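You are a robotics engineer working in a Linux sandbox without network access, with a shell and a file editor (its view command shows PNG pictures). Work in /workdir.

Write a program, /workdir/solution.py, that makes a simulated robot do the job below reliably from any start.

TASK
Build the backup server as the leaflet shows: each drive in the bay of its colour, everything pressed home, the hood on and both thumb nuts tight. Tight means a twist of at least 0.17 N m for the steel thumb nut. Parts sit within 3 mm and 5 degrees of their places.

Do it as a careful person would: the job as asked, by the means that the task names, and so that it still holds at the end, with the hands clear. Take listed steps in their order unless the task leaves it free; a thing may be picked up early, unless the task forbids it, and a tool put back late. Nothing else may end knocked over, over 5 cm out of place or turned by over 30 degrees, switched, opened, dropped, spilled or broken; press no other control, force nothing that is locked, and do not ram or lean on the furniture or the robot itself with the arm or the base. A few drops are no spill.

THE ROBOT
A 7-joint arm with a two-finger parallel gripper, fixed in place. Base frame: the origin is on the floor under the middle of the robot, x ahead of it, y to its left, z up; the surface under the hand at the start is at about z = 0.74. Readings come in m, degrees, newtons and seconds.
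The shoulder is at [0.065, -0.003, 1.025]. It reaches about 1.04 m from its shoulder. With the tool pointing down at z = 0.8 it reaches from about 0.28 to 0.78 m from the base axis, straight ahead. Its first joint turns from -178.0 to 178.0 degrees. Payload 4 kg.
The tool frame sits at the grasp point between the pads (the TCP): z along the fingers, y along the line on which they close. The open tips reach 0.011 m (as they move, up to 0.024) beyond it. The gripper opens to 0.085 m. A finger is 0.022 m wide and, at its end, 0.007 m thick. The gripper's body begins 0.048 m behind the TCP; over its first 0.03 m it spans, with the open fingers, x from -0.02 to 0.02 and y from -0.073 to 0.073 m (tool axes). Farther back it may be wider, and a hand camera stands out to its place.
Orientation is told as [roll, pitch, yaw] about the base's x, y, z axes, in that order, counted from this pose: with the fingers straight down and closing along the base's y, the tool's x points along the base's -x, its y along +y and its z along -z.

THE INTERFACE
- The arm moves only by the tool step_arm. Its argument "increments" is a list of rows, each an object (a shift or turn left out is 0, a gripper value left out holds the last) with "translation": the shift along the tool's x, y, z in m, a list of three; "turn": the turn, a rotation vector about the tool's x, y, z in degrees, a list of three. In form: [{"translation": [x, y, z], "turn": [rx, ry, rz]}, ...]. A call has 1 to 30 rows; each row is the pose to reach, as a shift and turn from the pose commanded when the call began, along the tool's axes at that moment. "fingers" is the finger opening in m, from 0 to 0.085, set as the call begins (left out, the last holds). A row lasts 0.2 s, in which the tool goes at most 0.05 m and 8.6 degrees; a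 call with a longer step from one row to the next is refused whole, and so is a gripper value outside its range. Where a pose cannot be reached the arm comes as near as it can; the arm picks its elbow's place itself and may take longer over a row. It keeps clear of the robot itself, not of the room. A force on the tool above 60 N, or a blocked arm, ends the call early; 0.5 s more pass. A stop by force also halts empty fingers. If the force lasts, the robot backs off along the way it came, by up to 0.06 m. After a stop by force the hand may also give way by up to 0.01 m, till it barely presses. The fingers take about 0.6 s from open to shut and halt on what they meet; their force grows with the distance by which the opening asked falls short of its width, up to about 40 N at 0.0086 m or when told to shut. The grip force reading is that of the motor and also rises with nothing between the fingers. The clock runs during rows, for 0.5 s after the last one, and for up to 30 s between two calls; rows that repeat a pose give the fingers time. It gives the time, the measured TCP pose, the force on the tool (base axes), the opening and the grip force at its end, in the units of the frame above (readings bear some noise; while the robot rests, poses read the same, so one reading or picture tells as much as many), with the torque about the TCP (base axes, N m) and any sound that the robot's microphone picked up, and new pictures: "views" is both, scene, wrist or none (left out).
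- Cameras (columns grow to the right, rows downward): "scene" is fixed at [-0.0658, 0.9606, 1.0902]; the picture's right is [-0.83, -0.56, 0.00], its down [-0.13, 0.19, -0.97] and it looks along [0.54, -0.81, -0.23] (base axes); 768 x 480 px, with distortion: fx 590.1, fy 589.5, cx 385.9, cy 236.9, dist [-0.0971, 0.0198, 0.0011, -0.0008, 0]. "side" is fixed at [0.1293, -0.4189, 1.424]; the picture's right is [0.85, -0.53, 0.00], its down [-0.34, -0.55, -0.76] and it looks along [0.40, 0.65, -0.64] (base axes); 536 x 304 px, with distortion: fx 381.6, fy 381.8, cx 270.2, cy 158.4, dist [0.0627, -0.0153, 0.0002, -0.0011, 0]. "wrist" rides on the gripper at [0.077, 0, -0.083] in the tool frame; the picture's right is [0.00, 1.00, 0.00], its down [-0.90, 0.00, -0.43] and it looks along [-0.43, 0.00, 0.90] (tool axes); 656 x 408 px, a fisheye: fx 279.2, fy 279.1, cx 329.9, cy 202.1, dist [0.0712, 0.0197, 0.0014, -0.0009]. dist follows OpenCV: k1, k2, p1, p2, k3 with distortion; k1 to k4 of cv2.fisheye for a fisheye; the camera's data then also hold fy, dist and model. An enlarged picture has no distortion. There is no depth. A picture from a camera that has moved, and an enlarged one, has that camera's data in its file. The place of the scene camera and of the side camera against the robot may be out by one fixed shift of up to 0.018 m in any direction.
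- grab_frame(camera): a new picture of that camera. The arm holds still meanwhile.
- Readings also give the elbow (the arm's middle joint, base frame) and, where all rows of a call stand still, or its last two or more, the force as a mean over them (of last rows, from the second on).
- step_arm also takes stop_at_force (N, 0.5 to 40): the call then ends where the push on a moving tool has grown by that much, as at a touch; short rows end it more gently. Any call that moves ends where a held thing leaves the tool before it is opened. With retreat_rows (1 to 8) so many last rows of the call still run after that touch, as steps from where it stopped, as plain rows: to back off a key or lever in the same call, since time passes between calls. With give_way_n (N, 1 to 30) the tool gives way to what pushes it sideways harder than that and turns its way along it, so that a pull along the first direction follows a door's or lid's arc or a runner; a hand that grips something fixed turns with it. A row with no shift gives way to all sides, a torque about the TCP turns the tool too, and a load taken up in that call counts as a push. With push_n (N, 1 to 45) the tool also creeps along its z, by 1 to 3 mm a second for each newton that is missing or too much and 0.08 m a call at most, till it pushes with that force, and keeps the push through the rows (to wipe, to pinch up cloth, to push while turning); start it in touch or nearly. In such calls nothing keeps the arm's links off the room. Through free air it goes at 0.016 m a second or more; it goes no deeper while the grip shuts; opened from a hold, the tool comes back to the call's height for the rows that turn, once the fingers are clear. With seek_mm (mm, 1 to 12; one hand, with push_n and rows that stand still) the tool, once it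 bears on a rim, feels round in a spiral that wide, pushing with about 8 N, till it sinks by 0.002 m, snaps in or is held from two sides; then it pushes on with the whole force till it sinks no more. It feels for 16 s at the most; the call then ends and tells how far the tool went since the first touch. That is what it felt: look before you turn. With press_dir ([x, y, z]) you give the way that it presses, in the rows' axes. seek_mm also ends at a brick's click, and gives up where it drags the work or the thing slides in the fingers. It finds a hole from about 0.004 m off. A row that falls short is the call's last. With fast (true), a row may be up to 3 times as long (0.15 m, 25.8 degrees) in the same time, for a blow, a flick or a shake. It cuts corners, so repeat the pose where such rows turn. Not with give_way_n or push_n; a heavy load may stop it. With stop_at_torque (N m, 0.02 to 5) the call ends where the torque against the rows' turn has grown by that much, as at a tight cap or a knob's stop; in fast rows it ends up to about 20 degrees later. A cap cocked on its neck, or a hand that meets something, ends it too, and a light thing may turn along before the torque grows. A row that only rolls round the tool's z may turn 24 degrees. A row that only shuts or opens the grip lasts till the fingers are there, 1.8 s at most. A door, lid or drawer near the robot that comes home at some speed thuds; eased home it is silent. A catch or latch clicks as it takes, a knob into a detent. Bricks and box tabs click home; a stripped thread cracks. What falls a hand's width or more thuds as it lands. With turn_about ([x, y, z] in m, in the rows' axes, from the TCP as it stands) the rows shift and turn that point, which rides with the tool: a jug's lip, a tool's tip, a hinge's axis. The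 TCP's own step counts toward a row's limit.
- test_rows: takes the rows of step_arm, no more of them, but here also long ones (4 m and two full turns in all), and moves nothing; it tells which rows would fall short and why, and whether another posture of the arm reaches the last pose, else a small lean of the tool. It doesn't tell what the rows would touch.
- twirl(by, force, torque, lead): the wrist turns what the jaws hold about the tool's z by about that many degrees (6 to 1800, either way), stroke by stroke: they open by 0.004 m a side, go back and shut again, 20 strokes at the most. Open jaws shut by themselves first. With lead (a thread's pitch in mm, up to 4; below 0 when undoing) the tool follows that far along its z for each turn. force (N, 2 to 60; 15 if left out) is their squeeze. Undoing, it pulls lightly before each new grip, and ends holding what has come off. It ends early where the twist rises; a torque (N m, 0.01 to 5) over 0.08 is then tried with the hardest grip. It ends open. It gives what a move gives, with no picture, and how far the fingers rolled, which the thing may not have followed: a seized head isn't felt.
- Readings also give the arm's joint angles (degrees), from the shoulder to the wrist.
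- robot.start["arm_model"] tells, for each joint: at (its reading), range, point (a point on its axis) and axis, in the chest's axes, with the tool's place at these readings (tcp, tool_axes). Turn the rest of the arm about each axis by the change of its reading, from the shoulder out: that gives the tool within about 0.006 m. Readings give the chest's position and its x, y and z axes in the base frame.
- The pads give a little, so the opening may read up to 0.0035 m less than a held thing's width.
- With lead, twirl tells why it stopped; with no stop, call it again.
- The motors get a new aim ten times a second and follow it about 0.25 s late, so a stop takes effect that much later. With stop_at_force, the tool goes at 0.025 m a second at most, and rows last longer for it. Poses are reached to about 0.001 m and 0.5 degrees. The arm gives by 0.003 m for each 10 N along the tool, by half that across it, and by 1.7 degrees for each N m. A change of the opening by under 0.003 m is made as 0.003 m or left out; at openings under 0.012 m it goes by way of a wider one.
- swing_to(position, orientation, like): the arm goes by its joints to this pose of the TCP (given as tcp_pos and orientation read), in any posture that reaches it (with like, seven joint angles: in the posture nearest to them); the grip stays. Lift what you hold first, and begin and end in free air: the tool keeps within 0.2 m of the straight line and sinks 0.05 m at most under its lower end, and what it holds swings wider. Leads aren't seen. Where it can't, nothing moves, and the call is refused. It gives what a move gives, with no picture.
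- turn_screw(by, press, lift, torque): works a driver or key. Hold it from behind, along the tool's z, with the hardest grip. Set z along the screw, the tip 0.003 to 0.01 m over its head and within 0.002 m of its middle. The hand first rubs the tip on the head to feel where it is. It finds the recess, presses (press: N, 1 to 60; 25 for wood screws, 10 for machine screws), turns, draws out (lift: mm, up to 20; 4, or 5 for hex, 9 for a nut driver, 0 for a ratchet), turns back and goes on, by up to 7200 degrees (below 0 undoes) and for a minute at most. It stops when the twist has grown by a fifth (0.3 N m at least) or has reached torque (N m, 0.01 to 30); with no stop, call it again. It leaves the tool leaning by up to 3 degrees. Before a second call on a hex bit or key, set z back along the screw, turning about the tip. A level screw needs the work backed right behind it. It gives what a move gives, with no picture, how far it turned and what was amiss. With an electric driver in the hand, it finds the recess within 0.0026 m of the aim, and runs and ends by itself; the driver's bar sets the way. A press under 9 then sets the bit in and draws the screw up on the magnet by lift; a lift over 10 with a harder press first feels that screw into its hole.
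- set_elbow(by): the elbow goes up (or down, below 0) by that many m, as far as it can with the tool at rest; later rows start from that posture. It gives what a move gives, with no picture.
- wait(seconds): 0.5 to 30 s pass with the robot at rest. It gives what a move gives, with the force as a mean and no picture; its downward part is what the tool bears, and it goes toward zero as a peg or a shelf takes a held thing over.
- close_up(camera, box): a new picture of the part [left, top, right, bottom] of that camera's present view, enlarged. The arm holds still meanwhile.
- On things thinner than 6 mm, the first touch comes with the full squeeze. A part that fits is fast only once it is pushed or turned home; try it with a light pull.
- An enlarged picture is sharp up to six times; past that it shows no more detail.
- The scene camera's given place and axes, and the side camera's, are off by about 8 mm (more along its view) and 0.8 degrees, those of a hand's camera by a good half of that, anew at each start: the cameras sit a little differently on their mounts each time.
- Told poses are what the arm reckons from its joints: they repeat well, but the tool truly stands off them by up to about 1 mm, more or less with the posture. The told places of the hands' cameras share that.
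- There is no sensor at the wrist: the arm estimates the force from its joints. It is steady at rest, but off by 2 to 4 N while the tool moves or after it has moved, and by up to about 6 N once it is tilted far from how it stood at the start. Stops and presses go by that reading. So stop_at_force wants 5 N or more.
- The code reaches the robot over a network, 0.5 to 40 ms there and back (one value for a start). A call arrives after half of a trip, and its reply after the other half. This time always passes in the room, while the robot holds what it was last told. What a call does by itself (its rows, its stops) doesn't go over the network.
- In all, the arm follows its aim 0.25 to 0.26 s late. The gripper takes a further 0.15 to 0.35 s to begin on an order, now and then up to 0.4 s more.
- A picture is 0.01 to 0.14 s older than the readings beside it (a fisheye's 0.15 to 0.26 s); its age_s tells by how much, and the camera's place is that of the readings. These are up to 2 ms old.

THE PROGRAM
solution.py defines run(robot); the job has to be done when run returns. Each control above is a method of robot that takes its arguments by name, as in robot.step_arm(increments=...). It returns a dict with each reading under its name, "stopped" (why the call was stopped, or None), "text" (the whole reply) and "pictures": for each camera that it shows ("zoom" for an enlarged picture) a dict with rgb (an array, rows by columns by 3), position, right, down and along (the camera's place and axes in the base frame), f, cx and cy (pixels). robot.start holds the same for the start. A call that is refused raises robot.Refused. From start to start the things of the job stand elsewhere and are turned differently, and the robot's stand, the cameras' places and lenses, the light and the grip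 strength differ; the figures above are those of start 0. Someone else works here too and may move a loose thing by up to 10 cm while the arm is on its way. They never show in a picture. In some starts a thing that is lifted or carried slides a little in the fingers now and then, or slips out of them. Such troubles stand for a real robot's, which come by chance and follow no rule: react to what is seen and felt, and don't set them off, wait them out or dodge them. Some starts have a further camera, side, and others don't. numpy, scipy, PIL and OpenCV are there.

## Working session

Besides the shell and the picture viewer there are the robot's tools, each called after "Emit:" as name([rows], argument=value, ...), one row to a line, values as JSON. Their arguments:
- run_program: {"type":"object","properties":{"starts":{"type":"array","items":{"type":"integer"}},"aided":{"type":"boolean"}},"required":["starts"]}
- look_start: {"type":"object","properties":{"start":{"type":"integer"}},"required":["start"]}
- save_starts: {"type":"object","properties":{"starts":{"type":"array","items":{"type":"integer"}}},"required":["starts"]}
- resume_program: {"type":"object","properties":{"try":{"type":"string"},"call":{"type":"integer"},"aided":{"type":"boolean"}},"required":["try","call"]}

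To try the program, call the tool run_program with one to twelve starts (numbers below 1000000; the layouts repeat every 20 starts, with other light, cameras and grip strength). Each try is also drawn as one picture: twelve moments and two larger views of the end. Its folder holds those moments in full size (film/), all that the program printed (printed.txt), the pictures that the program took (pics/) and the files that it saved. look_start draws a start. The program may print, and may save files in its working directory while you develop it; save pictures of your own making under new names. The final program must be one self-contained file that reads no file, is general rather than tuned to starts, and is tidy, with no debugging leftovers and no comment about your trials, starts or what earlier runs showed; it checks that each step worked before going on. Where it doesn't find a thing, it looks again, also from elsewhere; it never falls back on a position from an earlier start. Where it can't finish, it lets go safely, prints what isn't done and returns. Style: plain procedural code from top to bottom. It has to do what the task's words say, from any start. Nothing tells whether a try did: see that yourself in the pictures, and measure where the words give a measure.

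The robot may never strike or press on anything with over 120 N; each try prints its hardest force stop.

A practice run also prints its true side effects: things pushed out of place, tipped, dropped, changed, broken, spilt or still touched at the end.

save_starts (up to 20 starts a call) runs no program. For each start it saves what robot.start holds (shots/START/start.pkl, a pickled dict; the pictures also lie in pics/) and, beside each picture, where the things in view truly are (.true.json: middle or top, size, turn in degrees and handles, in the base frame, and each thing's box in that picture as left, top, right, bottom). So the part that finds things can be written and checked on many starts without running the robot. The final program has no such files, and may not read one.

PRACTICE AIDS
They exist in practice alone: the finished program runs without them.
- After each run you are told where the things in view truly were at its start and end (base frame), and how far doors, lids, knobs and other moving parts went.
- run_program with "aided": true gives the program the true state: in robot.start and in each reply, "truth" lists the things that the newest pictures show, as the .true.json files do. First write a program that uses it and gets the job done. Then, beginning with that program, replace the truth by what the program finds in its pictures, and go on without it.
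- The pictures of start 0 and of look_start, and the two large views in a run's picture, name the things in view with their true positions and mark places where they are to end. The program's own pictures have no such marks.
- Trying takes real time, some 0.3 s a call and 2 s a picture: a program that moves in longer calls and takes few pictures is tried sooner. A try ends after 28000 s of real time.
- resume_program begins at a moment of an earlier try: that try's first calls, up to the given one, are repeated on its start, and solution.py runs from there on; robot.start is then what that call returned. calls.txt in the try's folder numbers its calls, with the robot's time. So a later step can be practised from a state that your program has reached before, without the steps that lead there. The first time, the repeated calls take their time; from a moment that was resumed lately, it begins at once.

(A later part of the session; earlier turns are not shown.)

```bash
cd /workdir && cat src/c_look.py src/d_fit.py
```

```text
# ---------------------------------------------------------------- taking pictures

def camera_of(picture):
    return pose(picture['position'], np.column_stack([picture['right'], picture['down'], picture['along']]))


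def snapshot(target, radius):
    """An enlarged hand-camera picture of the ball round the target, from where the arm stands."""
    lens = world['lens']
    ray = carry(inverse(world['tool'] @ world['mount']), target)
    off_axis = np.radians(angle(ray, UP))
    bent = off_axis * (1 + np.dot(lens['dist'], off_axis ** np.array([2, 4, 6, 8])))
    middle = unit(ray[:2]) * bent * lens['f'] + [lens['cx'], lens['cy']]
    height, width = lens['rgb'].shape[:2]
    half = int(np.clip(1.03 * lens['f'] * np.arctan(radius / np.linalg.norm(ray)), 55, height / 2 - 2))
    x, y = np.clip(middle, half, [width - half - 1, height - half - 1]).astype(int).tolist()
    picture = world['robot'].close_up(camera='wrist', box=[x - half, y - half, x + half, y + half])['pictures']['zoom']
    return {'told': camera_of(picture), 'f': picture['f'], 'middle': np.array([picture['cx'], picture['cy']]),
            'rgb': picture['rgb'], 'tool': world['tool'], 'opening': world['reading']['grip_width']}


def viewpoints(target, radius, slant, distance, yaw):
    """Tool poses from which the camera sees the target, the most suitable first."""
    mount = world['mount']
    level = turn([0, np.degrees(np.arctan2(-mount[0, 2], mount[2, 2])), 0])
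    now = tilt_and_yaw(world['tool'][:3, :3] @ TOOL_DOWN)[1]
    spare = 38 - np.degrees(np.arctan(radius / distance))
    steps = (0, -0.2, 0.2, -0.45, 0.45, -0.8, 0.8)
    options = []
    for dx, dy, farther, spin, aside in itertools.product(steps, steps, (1, 1.2, 1.5), range(-150, 181, 30), (0, 12, 22)):
        if aside == 0 or aside < spare:
            cost = 4 * np.hypot(dx, dy) + 3 * farther + abs(spin) / (200 if yaw is None else 40) - aside / 60
            options.append((cost, dx, dy, farther, spin, aside))
    for _, dx, dy, farther, spin, aside in sorted(options):
        back = unit(np.array([slant[0] + dx, slant[1] + dy, 1]))
        axes = tool_axes((now if yaw is None else yaw) + spin, unit(np.cross(UP, back)) * angle(UP, back))
        axes = axes @ level @ turn([0, -aside, 0])
        yield pose(target + back * distance * farther - axes @ mount[:3, 3], axes)


def look(target, radius, slant=(0, 0), distance=0.24, yaw=None):
    """Goes to where the camera sees the target from about that side and returns a list with the view."""
    fixed, tries = obstacles() + airspace(), 0
    for tool in viewpoints(np.asarray(target, float), radius, slant, distance, yaw):
        if joints_for(tool) is None or clearance(moving_boxes(tool), fixed) < 0.025:
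            continue
        if travel(tool, fingers=0.085 if lowest_point(moving_boxes(world['tool'])) > OVER_ALL else world['opening']) is None:
            return [snapshot(target, radius)]
        tries += 1
        if tries == 4:
            break
    return []


def wake_up(robot):
    """Reads the arm's model, lifts the hand and brings the elbow up."""
    world['snaps'] = 0
    start = take_reading(robot.start)
    arm = start['arm_model']
    points = np.array(arm['point'] + [arm['tcp']]) + start['chest position']
    shoulder = np.append(points[0, :2], points[1, 2])
    links = [np.linalg.norm(a - b) for a, b in ((points[3], shoulder), (points[5], points[3]), (points[7], points[5]))]
    world.update(robot=robot, shoulder=shoulder, links=links, reach=links[0] + links[1] - 0.018, opening=0.085,
                 lens=start['pictures']['wrist'], mount_error=np.zeros(6), base=None, board=None, stands=[], surveys=0,
                 mount=inverse(world['tool']) @ camera_of(start['pictures']['wrist']),
                 parts={name: dict(kind=kind, colour=colour, pose=None, checked=np.zeros(3), looks=0, presses=0,
                                   handled=False, fast=False, home=False) for name, kind, colour in STEPS})
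    slide(shifted(world['tool'], UP * max(1.15 - world['tool'][2, 3], 0)), stride=0.04, fingers=0.085)
    swing(pose((0.45, 0.15, 1.15), tool_axes(190)))


# ---------------------------------------------------------------- fitting edge models to pictures

def eye_of(view):
    return nudged(view['told'], world['mount_error'])


def project(view, points, eye=None):
    local = carry(inverse(eye_of(view) if eye is None else eye), points)
    return view['f'] * local[..., :2] / np.maximum(local[..., 2:], 0.01) + view['middle']


def cached(view, key, make):
    if key not in view:
        view[key] = make()
    return view[key]


def tone(view):
    """The picture on a square-root scale, in units of its own grain."""
    def make():
        image = cv2.GaussianBlur(np.sqrt(view['rgb'].astype(np.float32) + 4), (0, 0), 0.9)
        return image / (np.median(np.linalg.norm(image[:, 2:] - image[:, :-2], axis=2)) + 0.04)
    return cached(view, 'tone', make)


def open_sight(view):
    """1 where the hand does not cover the picture."""
    def make():
        size = len(view['rgb'])
        pixels = (np.stack(np.meshgrid(np.arange(82), np.arange(82)), -1).reshape(-1, 2) + 0.5) * size / 82
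        eye = eye_of(view)
        rays = carry(eye, 0.3 * np.column_stack([(pixels - view['middle']) / view['f'], np.ones(len(pixels))]))
        free = ~hidden(eye[:3, 3], rays, hand_boxes(view['tool'], view['opening'])[:7])
        return cv2.resize(free.reshape(82, 82).astype(np.float32), (size, size))
    return cached(view, 'sight', make)


def outline(corners, normals, piece=12):
    """Edge pieces round a polygon (mm): ends and the normals of the two faces that meet there."""
    edges = []
    for a, b, normal in zip(corners, np.roll(corners, -1, axis=0), normals):
        edges += edge_pieces(a, b, *normal, piece)
    return edges


def edge_pieces(a, b, first, second, piece=12):
    length = np.linalg.norm(np.subtract(b, a))
    trim = min(0.12, 1.5 / length)
    cuts = np.linspace(trim, 1 - trim, int(length / piece) + 2)
    points = (np.asarray(a) + np.outer(cuts, np.subtract(b, a))) * MM
    return [(p, q, first, second) for p, q in zip(points, points[1:])]


def rim_edges(x, y, length, width, top, piece=20):
    corners = np.array([(x + i * length / 2, y + j * width / 2, top) for i, j in ((-1, -1), (1, -1), (1, 1), (-1, 1))])
    return outline(corners, [(UP, UP)] * 4, piece)


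def box_edges(middle, size):
    edges = []
    for axis, i, j in itertools.product(range(3), (-1, 1), (-1, 1)):
        along, first, second = np.roll(np.eye(3), -axis, axis=0) * [[1], [i], [j]]
        centre = middle + (first + second) * size / 2
        edges += edge_pieces(centre - along * size / 2, centre + along * size / 2, first, second)
    return edges


def base_edges():
    edges = rim_edges(*SLOTS['heat sink'][:2], 28.4, 28.4, FLOOR)
    for x, y, length, width, top, wall in SLOTS.values():
        edges += rim_edges(x, y, length, width, top) + rim_edges(x, y, length - 2 * wall, width - 2 * wall, top)
    return np.array(edges)


def in_sight(view, frame, edges, cover):
    """Which edge pieces face the camera and are not covered."""
    eye = eye_of(view)[:3, 3]
    middles = carry(frame, edges[:, :2].mean(1))
    facing = np.einsum('nij,nj->ni', edges[:, 2:] @ frame[:3, :3].T, unit(eye - middles)).max(1) > 0.05
    cover = list(cover) + hand_boxes(view['tool'], view['opening'])[:7]
    ends = carry(frame, edges[:, :2])
    pixels = project(view, ends)
    inside = ((pixels > 3) & (pixels < len(view['rgb']) - 4)).all((1, 2))
    long = np.linalg.norm(pixels[:, 1] - pixels[:, 0], axis=1) > 2
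    return facing & inside & long & ~hidden(eye, ends[:, 0], cover) & ~hidden(eye, ends[:, 1], cover)


def normals_of(pixels):
    along = unit(pixels[:, 1] - pixels[:, 0])
    return np.column_stack([-along[:, 1], along[:, 0]])


def find_edges(view, pixels, reach):
    """For each edge piece, the nearby point where the picture steps most across it, and its weight."""
    normals = normals_of(pixels)
    offsets = np.arange(-reach - 1.5, reach + 1.51, 0.5)
    spots = pixels[:, :1] + (pixels[:, 1:] - pixels[:, :1]) * np.linspace(0, 1, 12)[:, None]
    grid = spots[:, :, None] + normals[:, None, None] * offsets[:, None]
    samples = cv2.remap(tone(view), grid.reshape(-1, len(offsets), 2).astype(np.float32), None, cv2.INTER_LINEAR,
                        borderMode=cv2.BORDER_REPLICATE)
    profile = samples.reshape(len(pixels), 12, len(offsets), 3).mean(1)
    step = np.linalg.norm(profile[:, 4:] - profile[:, :-4], axis=2)
    before, here, after, offsets = step[:, :-2], step[:, 1:-1], step[:, 2:], offsets[3:-3]
    merit = np.sqrt(here) * (here >= before) * (here > after) * np.exp(-(offsets / reach) ** 2)
    best = np.arange(len(pixels)), merit.argmax(1)
    shift = 0.25 * (before - after)[best] / np.minimum((before - 2 * here + after)[best], -1e-6)
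    weight = (merit[best] > 0) * np.clip((here[best] - 0.7) / 2.5, 0, 1)
    return pixels.mean(1) + normals * (offsets[best[1]] + np.clip(shift, -1, 1))[:, None], weight


def edge_marks(view, frame, edges, cover, reach):
    """The visible edge pieces of a model with the points found for them, within reach (m)."""
    ends = edges[in_sight(view, frame, edges, cover), :2]
    scale = view['f'] / carry(inverse(view['told']), frame[:3, 3])[2]
    if len(ends) == 0:
        return ends, np.zeros((0, 2)), np.zeros(0), scale
    return (ends, *find_edges(view, project(view, carry(frame, ends)), max(reach * scale, 2)), scale)


def misses(view, frame, marks, eye=None):
    """How far (mm) the found points lie off the model's edges."""
    ends, found, _, scale = marks
    pixels = project(view, carry(frame, ends), eye)
    return np.sum((found - pixels[:, 0]) * normals_of(pixels), axis=1) / scale / MM


def fit_edges(views, edges, guess, leeway, cover=(), reaches=(MM, 0.7 * MM)):
    """Refines a pose; leeway is how far each of its six freedoms (m, degrees) may be expected to be off.

    Returns the pose and the share of its visible edges that the pictures confirm."""
    change = np.zeros(6)
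    for reach in reaches:
        marks = [edge_marks(view, nudged(guess, change * leeway), edges, cover, reach) for view in views]

        def residuals(trial):
            frame = nudged(guess, trial * leeway)
            errors = np.concatenate([misses(view, frame, mark) * mark[2] for view, mark in zip(views, marks)]) / 0.25
            return np.concatenate([np.sign(errors) * np.sqrt(np.log1p(errors ** 2)), trial])
        change = least_squares(residuals, change, method='lm', max_nfev=80).x
    frame = nudged(guess, change * leeway)
    confirmed = np.concatenate([(np.abs(misses(view, frame, mark)) < 0.5) * mark[2] for view, mark in zip(views, marks)])
    return frame, confirmed.sum() / max(len(confirmed), 8)


def ridges(image, grain):
    """Edges as doubled-angle vectors, of length near 1 on a sharp edge and 0 beside it or on soft shading."""
    dx, dy = (cv2.Sobel(image, cv2.CV_32F, *order, ksize=1) for order in ((1, 0), (0, 1)))
    xx, yy, xy = (dx * dx).sum(2), (dy * dy).sum(2), (dx * dy).sum(2)
    power = xx + yy + 1e-6
    sharp = cv2.morphologyEx(np.sqrt(power), cv2.MORPH_TOPHAT, np.ones((7, 7))) ** 2
    strength = sharp / (sharp + grain ** 2) / cv2.dilate(power, np.ones((3, 3)))
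    return np.dstack([(xx - yy) * strength, 2 * xy * strength])


def edge_field(view, blur):
    """The view's edges, spread over `blur` pixels."""
    sharp = cached(view, 'ridges', lambda: ridges(tone(view), 1.6) * open_sight(view)[..., None])
    blur = 2 ** (np.round(2 * np.log2(max(blur, 0.7))) / 2)

    def make():
        field = cv2.GaussianBlur(sharp, (0, 0), blur) * np.float32(1.3 * np.hypot(1, 0.8 * blur))
        return field / (1 + (field ** 2).sum(2, keepdims=True) ** 2 * 4) ** 0.25
    return cached(view, blur, make)


def sample(image, pixels):
    pixels = np.ascontiguousarray(pixels, np.float32)
    return cv2.remap(image, pixels, None, cv2.INTER_LINEAR)


def edge_scores(view, frames, edges, blur):
    """For each of many poses, the summed agreement of the model's edges with the view, and their number."""
    local = (inverse(eye_of(view)) @ frames).astype(np.float32)
    vectors = np.stack([edges[:, :2].mean(1), unit(edges[:, 1] - edges[:, 0]), edges[:, 2], edges[:, 3]]).astype(np.float32)
    points, along, first, second = (np.moveaxis(local[:, :3, :3] @ vector.T, 1, 0) for vector in vectors)
    points = points + local[:, :3, 3].T[:, :, None]
    flat = points[:2] / np.maximum(points[2], 0.01)
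    u, v = along[:2] - flat * along[2]
    length = np.sqrt(u * u + v * v) + 1e-6
    facing = np.clip(-8 * np.minimum((first * points).sum(0), (second * points).sum(0)) / points[2], 0, 1)
    pixels = np.moveaxis(flat, 0, 2) * view['f'] + view['middle']
    field = sample(edge_field(view, blur * view['f'] / np.median(local[:, 2, 3])), pixels)
    agreement = (field[..., 0] * (v * v - u * u) - field[..., 1] * 2 * u * v) / length
    seen = facing * sample(open_sight(view), pixels)
    return (agreement * seen).sum(1), (length * seen).sum(1)


def many_poses(changes):
    frames = np.tile(np.eye(4), (len(changes), 1, 1))
    frames[:, :3, :3], frames[:, :3, 3] = turn(changes[:, 3:]), changes[:, :3]
    return frames


def search(views, edges, guess, leeway, cover=(), blurs=(2 * MM, MM, 0.5 * MM), extra=None, count=500):
    """Draws poses round the guess, keeps the best and draws again, on ever sharper edges.

    `extra` scores the poses by something else as well. Returns the best pose and its score."""
    chance = np.random.default_rng(0)
    clear = [edges[~hidden(eye_of(view)[:3, 3], carry(guess, edges[:, :2].mean(1)), cover)] for view in views]
    changes = chance.normal(size=(3 * count, 6))
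    for blur in np.repeat(blurs, 3):
        frames = guess @ many_poses(changes * leeway)
        total, number = sum((np.array(edge_scores(view, frames, shown, blur)) for view, shown in zip(views, clear) if len(shown)),
                            np.zeros((2, len(frames))))
        scores = total / (number + 3) + (extra(frames) if extra else 0)
        order = np.argsort(0.004 * (changes ** 2).sum(1) - scores)[:count // 10]
        best, spread = changes[order], 0.6 * np.cov(changes[order].T) + 1e-5 * np.eye(6)
        drawn = best[(chance.random(count) ** 2 * len(best)).astype(int)] + chance.multivariate_normal(np.zeros(6), spread, count)
        changes = np.concatenate([best, drawn])
    return frames[order[0]], scores[order[0]]


def leeways(shift, lift, tilt, yaw):
    return np.array([shift * MM, shift * MM, lift * MM, tilt, tilt, yaw])


# ---------------------------------------------------------------- finding the base

def top_view(view, image, corner, shape, cell):
    """An image of the view laid out on the xy plane of the frame `corner`; rows follow its y."""
    to_eye = inverse(eye_of(view)) @ corner
    lens = np.array([[view['f'], 0, view['middle'][0]], [0, view['f'], view['middle'][1]], [0, 0, 1]])
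    homography = lens @ np.column_stack([to_eye[:3, 0] * cell, to_eye[:3, 1] * cell, to_eye[:3, 3]])
    return cv2.warpPerspective(image, homography, shape, flags=cv2.INTER_LINEAR | cv2.WARP_INVERSE_MAP)


def tint(rgb):
    """Colour without its brightness."""
    rgb = np.asarray(rgb, np.float32) + 8
    return rgb / rgb.sum(-1, keepdims=True)


def spot_base(view, around, span, yaws, cell):
    """The best match of the row of coloured bays near a pose, and its correlation."""
    pattern = np.zeros((int(0.25 / cell), int(0.16 / cell), 3), np.float32) + tint((25, 60, 40))
    for name, (x, y, length, width, _, _) in SLOTS.items():
        colour = world['parts'][name]['colour']
        corners = [(int((x + 80 + side * (length / 2 - 2)) * MM / cell), int((y + 125 + side * (width / 2 - 2)) * MM / cell)) for side in (-1, 1)]
        paint = PAINTS[colour] if 'drive' in name else PAINTS['white']
        cv2.rectangle(pattern, *corners, tint(paint).tolist(), max(int(5 * MM / cell), 2))
    pattern = cv2.GaussianBlur(pattern, (0, 0), 1.2)
    image = cv2.GaussianBlur(tint(view['rgb']), (0, 0), 1.5) - np.float32(1 / 3)
    shape = (int((2 * span + 0.16) / cell), int((2 * span + 0.25) / cell))
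    best = (around, -1)
    for yaw in yaws:
        frame = around @ pose(axes=turn(UP * yaw))
        laid_out = top_view(view, image, frame @ pose((-span - 0.08, -span - 0.125, 0.054)), shape, cell)
        _, score, _, (column, row) = cv2.minMaxLoc(cv2.matchTemplate(laid_out, pattern, cv2.TM_CCOEFF_NORMED))
        if score > best[1]:
            best = (frame @ pose((column * cell - span, row * cell - span, 0)), score)
    return best


def base_in_view(view, around, span):
    """The base's pose from one view, searched for near a guess, and how well its edges fit."""
    rough, _ = spot_base(view, around, span, np.arange(-6, 6.1, 1.5), 1.5 * MM)
    cover = loose_boxes(opaque=True)
    near, _ = search([view], base_edges(), rough, leeways(2.5, 8, 0.7, 1), cover)
    return fit_edges([view], base_edges(), near, leeways(2, 3, 0.7, 1), cover)


def calibrate(views, frames):
    """Solves for the camera's mount and the base's pose together; frames are the base's fits in each view."""
    edges, guess = base_edges(), levelled(frames[0])
    marks = [edge_marks(view, frame, edges, (), MM) for view, frame in zip(views, frames)]
    leeway = np.concatenate([leeways(6, 8, 0.6, 0.6), leeways(20, 10, 0.15, 5), np.full(3 * len(views), 0.3 * MM)])

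    def residuals(trial):
        change = trial * leeway
        errors = [misses(view, shifted(nudged(guess, change[6:12]), wobble), mark, nudged(view['told'], change[:6])) * mark[2]
                  for view, mark, wobble in zip(views, marks, change[12:].reshape(-1, 3))]
        errors = np.concatenate(errors) / 0.3
        return np.concatenate([np.sign(errors) * np.sqrt(2 * np.sqrt(1 + errors ** 2) - 2), 2 * trial])
    change = least_squares(residuals, np.zeros(len(leeway)), method='lm').x * leeway
    world['mount_error'], world['base'] = change[:6], nudged(guess, change[6:12])
    return np.abs(change[12:]).max()


def find_base():
    """Finds the base, from further places if need be, and calibrates the camera on it."""
    for x, y in ((0.57, 0.2), (0.55, -0.2), (0.45, 0.55), (0.4, -0.5), (0.7, 0.1)):
        for view in look((x, y, TABLE_Z + 0.04), 0.34, distance=0.45, yaw=180):
            rough, score = spot_base(view, pose((x, y, TABLE_Z + 0.008)), 0.27, range(0, 360, 6), 3 * MM)
            if score > 0.55 and calibrate_on(rough):
                return True
    return False


def calibrate_on(rough):
    world['base'], world['board'] = rough, rough @ pose((-0.05, 0, 0))
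    views, frames = [], []
    for slant, yaw in (((0.3, 0), 180), ((-0.3, 0), 180), ((0, 0.4), 280), ((0, 0), 250), ((0, -0.4), 110), ((-0.3, -0.1), 60)):
        for view in look(carry(rough, (0, 0, 0.045)), 0.12, slant, 0.28, yaw):
            frame, quality = base_in_view(view, rough, 0.03)
            if quality > 0.55:
                views.append(view)
                frames.append(frame)
    if len(views) >= 4 and calibrate(views, frames) < 2 * MM:
        world['board'] = levelled(world['base']) @ pose((-0.05, 0, 0))
        return True
    world.update(base=None, mount_error=np.zeros(6))
    return False


def follow_base(views, cover):
    """Brings the base's pose up to date, since it is loose on the board; returns the fit, or None if it is poor."""
    edges, leeway = base_edges(), leeways(2, 1, 0.05, 0.7)
    for widely in (False, True):
        guess = spot_base(views[0], world['base'], 0.12, range(-30, 31, 2), 1.5 * MM)[0] if widely else world['base']
        near, _ = search(views, edges, guess, leeway, cover, (1.5 * MM, 0.6 * MM), count=200)
        frame, share = fit_edges(views, edges, near, leeway, cover)
        if share > 0.6:
            world['base'] = shifted(levelled(frame), UP * (world['board'][2, 3] - frame[2, 3]))
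            for name, part in world['parts'].items():
                if part['home']:
                    part['pose'] = seat_of(name)
            return frame
    return None
```

```bash
cd /workdir && cat src/e_parts.py src/f_find.py
```

```text
# ---------------------------------------------------------------- finding the parts

def ring(radius, height, count=12):
    angles = np.arange(count) * 2 * np.pi / count
    return np.column_stack([radius * np.cos(angles), radius * np.sin(angles), np.full(count, height)])


def nut_edges():
    """A twelve-sided head with a hole, on a collar that the head covers from above."""
    sides = ring(1, 0) @ turn(UP * 15).T
    edges = []
    for radius, height, face, sag in ((12, 7.5, UP, 0), (12, -3.5, -UP, 0), (6.7, -7.5, -UP, 1.3)):
        edges += outline(ring(radius, height), [(face, unit(side - sag * UP)) for side in sides])
    for height, face in ((7.5, UP), (-7.5, -UP)):
        edges += outline(ring(3.2, height, 8), [(face, face)] * 8)
    return edges


def model_of(kind):
    """A part's edges, and spots on it that bear its colour."""
    size = np.array(KINDS[kind]['size'], float)
    blunt = KINDS[kind].get('blunt', 0)
    edges = box_edges(np.zeros(3), size - blunt)
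    spots = np.array(box_edges(np.zeros(3), np.maximum(size - 4, 0.5)))[:, :2].mean(1)
    if kind == 'nut':
        edges, spots = nut_edges(), ring(7.5, 7.5) * MM
    elif kind == 'stick':
        plug = [edge for edge in box_edges(UP * -18, np.array([4.5, 12, 8])) if edge[2][2] + edge[3][2] < 1]
        edges = box_edges(UP * 6, size - UP * 12 - blunt) + [(a, b, unit(m - 0.3 * UP), unit(n - 0.3 * UP)) for a, b, m, n in plug]
        spots = np.array(box_edges(UP * 6, size - UP * 12 - 4))[:, :2].mean(1)
    elif kind == 'sink':
        fins = np.linspace(-19.4, 19.4, 9)
        edges = [edge for edge in edges if edge[0][2] + edge[1][2] < 0.031 and abs(edge[0][1]) > 0.0199]
        for y, side in itertools.product(fins, (-1, 1)):
            edges += edge_pieces((-20, y + 0.6 * side, 16), (20, y + 0.6 * side, 16), UP, UP, 21)
            edges += edge_pieces((20 * side, y - 0.7, 16), (20 * side, y + 0.7, 16), UP, UP)
        spots = np.array([(x, y, 16) for x in (-18, 0, 18) for y in fins]) * MM
    elif kind == 'fan holder':
        edges = rim_edges(0, 0, 70, 30, 5, 12) + rim_edges(0, 0, 64, 24, 5, 12)
        spots = np.array(rim_edges(0, 0, 67, 27, 5, 8))[:, :2].mean(1)
    return np.array(edges), spots


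def board_colour(views):
    grid = np.stack(np.meshgrid(np.linspace(-0.15, 0.15, 20), np.linspace(-0.4, 0.4, 50), [0]), -1).reshape(1, -1, 3)
    colours = []
    for view in views:
        pixels = project(view, carry(world['board'], grid))
        colours += list(sample(view['rgb'], pixels)[sample(open_sight(view), pixels) > 0.99])
    return np.median(colours, axis=0)


def likeness(view, colour):
    """From 0 to 1, how much each pixel is of that colour and of no other."""
    def shares():
        ratio = np.log((cv2.GaussianBlur(view['rgb'].astype(np.float32), (0, 0), 0.8) + 4) / (world['board_colour'] + 4))
        shade = np.dstack([ratio[..., 0] - ratio[..., 1], ratio[..., 2] - ratio[..., 1], 0.25 * ratio.mean(2)]).astype(np.float32)
        gaps = np.array([((shade - np.float32([r, b, 0.25 * light])) ** 2).sum(2) for _, r, b, light in SHADES])
        weights = np.exp((gaps.min(0) - gaps) / 0.02)
        return (255 * weights / weights.sum(0)).astype(np.uint8)

    def make():
        chosen = cached(view, 'shares', shares)[[name == colour for name, *_ in SHADES]]
        return chosen.sum(0, dtype=np.float32) / 255 * open_sight(view)
    return cached(view, colour, make)


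def colour_scores(views, frames, spots, colour, cover):
    """For each of many poses, the share of the part's spots at which the views show its colour."""
    total, number = np.zeros((2, len(frames)))
    for view in views:
        shown = spots[~hidden(eye_of(view)[:3, 3], carry(frames[0], spots), cover)]
        if len(shown):
            pixels = project(view, shown @ frames[:, :3, :3].transpose(0, 2, 1) + frames[:, None, :3, 3])
            total += sample(likeness(view, colour), pixels).sum(1)
            number += sample(open_sight(view), pixels).sum(1)
    return total / (number + 0.2 * len(spots))


def showing(views, point):
    """The views that have the point in them."""
    return [view for view in views if sample(open_sight(view), project(view, point)[None, None])[0, 0] > 0.5]


def known_boxes(without=()):
    """What may cover a part from sight."""
    return base_boxes() + holder_boxes() + loose_boxes(without, opaque=True)


def on_board(point, border=0.0):
    return (np.abs(carry(inverse(world['board']), point)[..., :2]) < np.multiply(BOARD_SIZE[:2], MM / 2) + border).all(-1)


def ground_under(point):
    """Height of the table, the board or the server at that place."""
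    on_server = (np.abs(carry(inverse(world['base']), point)[..., :2]) < (0.074, 0.119)).all(-1)
    server = HOOD_TOP if world['parts']['hood']['home'] else FLOOR
    return world['board'][2, 3] + (server * on_server - BOARD_SIZE[2] * ~on_board(point)) * MM


def blobs(views, colour, height, width, cover, count):
    """Places at that height over the board where the views agree on a patch of the colour.

    With no colour, on a patch that is unlike its surroundings. What known things cover does not count."""
    cell, shape = 0.002, (290, 560)
    corner = world['board'] @ pose((-0.29, -0.52, height))
    coarse = np.stack(np.meshgrid(np.arange(0.5, shape[0], 2), np.arange(0.5, shape[1], 2), [0]), -1).reshape(-1, 3) * cell
    total, number = np.zeros((2, shape[1], shape[0]), np.float32)
    for view in views:
        eye = eye_of(view)[:3, 3]
        covered = np.concatenate([hidden(eye, eye + 1.6 * (carry(corner, rows) - eye), cover) for rows in np.array_split(coarse, 20)])
        free = cv2.erode(cv2.resize(1 - covered.reshape(shape[1] // 2, -1).astype(np.float32), shape), np.ones((3, 3)))
        free *= top_view(view, open_sight(view), corner, shape, cell)
        if colour:
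            patch = top_view(view, cv2.blur(likeness(view, colour), (3, 3)), corner, shape, cell)
        else:
            laid_out = top_view(view, np.log(cv2.blur(view['rgb'].astype(np.float32), (3, 3)) + 8), corner, shape, cell)
            contrasts = [np.abs(laid_out - np.roll(laid_out, int(side * width / cell), axis)).max(2) for side in (-1.2, 1.2) for axis in (0, 1)]
            patch = np.clip(np.min(contrasts, axis=0) / 0.25, 0, 1)
        total += np.sqrt(np.maximum(patch, 0)) * free
        number += free
    evidence = cv2.GaussianBlur((total / (number + 0.5)) ** 3, (0, 0), width / cell / 3)
    evidence = evidence - cv2.GaussianBlur(evidence, (0, 0), width / cell / 1.5)
    if not colour:
        evidence[:, -55:] = evidence[:40] = evidence[-60:] = 0
    rows, columns = np.nonzero((evidence == cv2.dilate(evidence, np.ones((9, 9)))) & (evidence > 0.1 * evidence.max()))
    best = np.argsort(-evidence[rows, columns])[:count]
    return [carry(corner, (columns[k] * cell, rows[k] * cell, 0)) for k in best]


def symmetries(kind):
    """The turns that leave a part's outline as it is."""
    if kind == 'nut':
        return turn(np.outer(np.arange(0, 360, 30), UP))
    return turn([(0, 0, 0), (0, 0, 180), (180, 0, 0), (0, 180, 0)][:2 if kind in ('stick', 'sink', 'hood') else 4])


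def nearest_twin(kind, frame, other):
    """The pose with the same outline as `frame` that is turned least from the other."""
    twins = frame[:3, :3] @ symmetries(kind)
    return pose(frame[:3, 3], twins[np.argmax((twins * other[:3, :3]).sum((1, 2)))])


def best_distinct(kind, frames, scores, count):
    chosen, left = [], frames[np.argsort(-scores)[:8000]]
    while len(left) and len(chosen) < count:
        chosen.append(left[0])
        alike = np.einsum('sij,nij->ns', left[0][:3, :3] @ symmetries(kind), left[:, :3, :3]).max(1) > 2.85
        left = left[~alike | (np.linalg.norm(left[:, :3, 3] - left[0][:3, 3], axis=1) > 4 * MM)]
    return np.array(chosen)


def guesses(kind, place, span, upright):
    """Poses to try near a place: standing on the ground, or else lying and leaning in any way."""
    chance = np.random.default_rng(1)
    count = 6000 if upright else 50000
    frames = np.tile(np.eye(4), (count, 1, 1))
    axes = turn(np.outer(chance.uniform(0, 360, count), UP))
    lift = np.zeros(count)
    if not upright:
        faces = turn([(0, 0, 0), (90, 0, 0), (-90, 0, 0), (0, 90, 0), (0, -90, 0), (180, 0, 0)])
        leaning = chance.random(count) < 0.6
        axes = turn(chance.normal(size=(count, 3)) * np.outer(leaning, [1, 1, 0]) * (45 if kind == 'nut' else 25)) @ axes @ faces[chance.integers(0, 6, count)]
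        lift = leaning * chance.exponential(0.0015 if kind == 'nut' else 0.01, count)
    frames[:, :3, :3] = axes
    frames[:, :3, 3] = place + chance.normal(size=(count, 3)) * span
    rests = standing_height(kind) if upright else np.abs(axes[:, 2]) @ size_of(kind) / 2
    if kind == 'nut':
        rests = np.max(-axes[:, 2] @ np.concatenate([ring(12, 7.5), ring(12, -3.5), ring(6.7, -7.5)]).T, axis=1) * MM
    frames[:, 2, 3] = ground_under(frames[:, :3, 3]) + rests + lift + chance.normal(size=count) * MM
    return frames


def match(views, kind, colour, frames, leeway, cover, count=2, blurs=(2 * MM, MM)):
    """The poses that the search reaches from the best few of these frames, with their scores, the best first."""
    edges, spots = model_of(kind)
    chance = np.random.default_rng(2)

    def coloured(trial):
        return 0.4 * colour_scores(views, trial, spots, colour, cover) if colour else 0

    def rate(trial, blur):
        scores = []
        for some in np.array_split(trial, len(trial) // 2000 + 1):
            total, number = sum(np.array(edge_scores(view, some, edges, blur)) for view in views)
            scores.append(coloured(some) + total / np.sqrt((number + 3) * (number.mean() + 3)))
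        return np.concatenate(scores)
    if len(frames) > count:
        frames = best_distinct(kind, frames, rate(frames, blurs[0]), len(frames) // 150)
        for stride, blur in zip((1, 0.8, 0.6, 0.4), np.repeat(blurs[:2], 2)):
            steps = many_poses(np.vstack([np.zeros(6), chance.normal(size=(29, 6))]) * leeway * stride)
            trial = frames[:, None] @ steps
            scores = rate(trial.reshape(-1, 4, 4), blur).reshape(len(frames), -1)
            frames = trial[np.arange(len(frames)), scores.argmax(1)]
        frames = best_distinct(kind, frames, scores.max(1), count)
    return sorted((search(views, edges, start, leeway, cover, blurs, coloured, 200) for start in frames), key=lambda fit: -fit[1])


def hunt(views, kind, colour, without=()):
    """Where a part may stand upright in views of the whole board: poses with their scores, the best first."""
    size, cover = size_of(kind), known_boxes(without)
    found = []
    for place in blobs(views, colour, standing_height(kind) + size[2] / 2, max(size[:2]), cover, 8):
        near = showing(views, place)
        if len(near) >= 2 and (kind != 'fan holder' or on_board(place, -0.02)):
            found.append(match(near, kind, colour, guesses(kind, place, 0.003 + max(size[:2]) / 8, True), leeways(2, 1, 0.5, 4), cover)[0])
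    found.sort(key=lambda fit: -fit[1])
    return [fit for k, fit in enumerate(found) if all(apart(fit[0], other)[0] > 0.012 for other, _ in found[:k])]


def taken(name, frames):
    """Which of these poses belong to another part of the same kind."""
    kind = world['parts'][name]['kind']
    places = [part['pose'][:3, 3] for other, part in world['parts'].items() if other != name and part['kind'] == kind and part['pose'] is not None]
    return (np.linalg.norm(frames[:, None, :3, 3] - np.reshape(places, (-1, 3)), axis=2) < 0.018).any(1)


def closest_fit(views, name, frames, leeway, count=1, lying=False):
    """The best fit that close views give from these frames: its pose and, from 0 to 1, how sure it is."""
    part, cover = world['parts'][name], known_boxes([name])
    kind, colour = part['kind'], part['colour']
    edges, spots = model_of(kind)
    if len(frames) > 1:
        frames = frames[~taken(name, frames)]
    fits = []
    for frame, _ in match(views, kind, None if lying and colour == 'steel' else colour, frames, leeway, cover, count, (1.5 * MM, 0.8 * MM, 0.4 * MM)):
        frame, share = fit_edges(views, edges, frame, leeway, cover)
        painted = colour == 'steel' or colour_scores(views, frame[None], spots, colour, cover)[0] > 0.25
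        fits.append((frame, painted * (share + 1.5 * balance(views, frame, edges, cover)) / 2))
    return max(fits, key=lambda fit: fit[1])


def balance(views, frame, edges, cover):
    """How well a model's edges show, giving those along each of its three axes nearly the same say."""
    sums = np.zeros((3, 2))
    for view in views:
        shown = edges[in_sight(view, frame, edges, cover)]
        along = np.abs(shown[:, 1] - shown[:, 0]).argmax(1)
        for axis in set(along):
            sums[axis] += np.ravel(edge_scores(view, frame[None], shown[along == axis], 0.4 * MM))
    say = np.minimum(sums[:, 1], 4)
    return say @ (sums[:, 0] / (sums[:, 1] + 1e-6)) / max(say.sum(), 6)


def recognise(views, name, place):
    """The pose of a part that stands, leans or lies near a place, and how sure it is."""
    kind = world['parts'][name]['kind']
    span = 0.003 + max(size_of(kind)) / 12
    upright, sureness = closest_fit(views, name, guesses(kind, place, 2 * span, True), leeways(2, 1.2, 0.3, 5), 3)
    fits = [(upright, sureness + (0.04 if kind == 'nut' else 0.1))]
    if kind == 'nut' or sureness < SURE:
        fits.append(closest_fit(views, name, upright[None], leeways(2.5, 2.5, 7, 6)))
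    for wider in (1, 2.5):
        if max(fit[1] for fit in fits) < SURE:
            fits.append(closest_fit(views, name, guesses(kind, place, wider * span, False), leeways(2, 2, 7, 7), 5, lying=True))
    frame, sureness = max(fits, key=lambda fit: fit[1])
    sunk = ground_under(frame[:3, 3]) + standing_height(kind) - frame[2, 3]
    return (shifted(levelled(frame), UP * sunk) if frame is upright and abs(sunk) < 2.5 * MM else frame), sureness


# ---------------------------------------------------------------- keeping track of the parts

def remember(name, frame):
    """Stores a part's pose, and the holder that it stands in if it hasn't been handled yet."""
    part = world['parts'][name]
    kind = part['kind']
    part['pose'] = nearest_twin(kind, frame, world['base'] if part['pose'] is None else part['pose'])
    if 'holder' in KINDS[kind] and kind != 'fan' and not part['handled'] and angle(part['pose'][:3, 2], UP) < 2:
        note_stand(kind, part['pose'])


def note_stand(kind, frame):
    world['stands'] = [stand for stand in world['stands'] if apart(stand[1], frame)[0] > 0.015] + [(kind, frame)]


def take_stock():
    """Surveys the board, from new sides each time, and finds the parts that stand on it. Returns the views."""
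    world['surveys'] += 1
    views = []
    for k, y in enumerate(np.linspace(0.43, -0.43, 7 + world['surveys'] // 3 % 3)):
        slant = 0.1 + 0.17 * (-1) ** (k + world['surveys'] + 1), -0.3 * y
        views += look(carry(world['board'], (-0.03, y, 0)), 0.27, slant, 0.42, 180)
    world['board_colour'] = board_colour(views)
    loose = [name for kind in ('drive', 'stick', 'hood', 'memory', 'filter', 'sink', 'fan', 'nut')
             for name, part in world['parts'].items() if part['kind'] == kind and not part['home']]
    for name in loose:
        world['parts'][name]['pose'] = None
    for name in loose:
        part = world['parts'][name]
        fits = [fit for fit in hunt(views, part['kind'], part['colour']) if fit[1] > 0.6 and not taken(name, fit[0][None])[0]]
        if fits:
            remember(name, fits[0][0])
    if all(kind != 'fan' for kind, _ in world['stands']):
        for frame, score in hunt(views, 'fan holder', 'wood', ['fan'])[:1]:
            if score > 0.6:
                note_stand('fan', shifted(frame, UP * (standing_height('fan') - standing_height('fan holder'))))
    return views


def look_round(name, frame, radius):
    """Two close views of a part, from new sides on which little is in the way."""
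    part = world['parts'][name]
    points = carry(frame, model_of(part['kind'])[0][:, 0])
    slants = ring(0.36, 1, 8) @ turn(UP * 17 * part['looks']).T
    part['looks'] += 1
    merit = np.array([np.mean(~hidden(frame[:3, 3] + 0.26 * slant, points, known_boxes([name]))) for slant in slants])
    first = np.argmax(merit - 0.1 * slants[:, 0])
    second = np.argmax(merit + np.linalg.norm(slants - slants[first], axis=1))
    return [view for k in (first, second) for view in look(frame[:3, 3], radius, slants[k, :2], 0.25)]


def inspect(name, frame):
    """Looks closely at a place; returns the part's pose there and how sure that is."""
    views = look_round(name, frame, 0.04 + max(size_of(world['parts'][name]['kind'])) / 2)
    return recognise(views, name, frame[:3, 3]) if len(views) == 2 else (frame, 0)


def survey_for(name):
    """Places where a new survey shows the part standing, or a patch like it."""
    part = world['parts'][name]
    views = take_stock()
    size, colour = size_of(part['kind']), None if part['colour'] == 'steel' else part['colour']
    patches = blobs(views, colour, min(size) / 2, np.median(size), known_boxes([name]), 4)
    return [part['pose']] + [pose(place) for place in patches]


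def locate(name):
    """Finds a part in close views: where it was last seen, else wherever new surveys show something like it."""
    part = world['parts'][name]
    best = (None, 0)
    for attempt in range(4):
        for lead in survey_for(name) if attempt else [part['pose']]:
            if lead is not None and best[1] <= SURE:
                best = max(best, inspect(name, lead), key=lambda fit: fit[1])
        if best[1] > (DOUBTFUL if attempt else SURE):
            remember(name, best[0])
            return True
    part['pose'] = None
    return False
```

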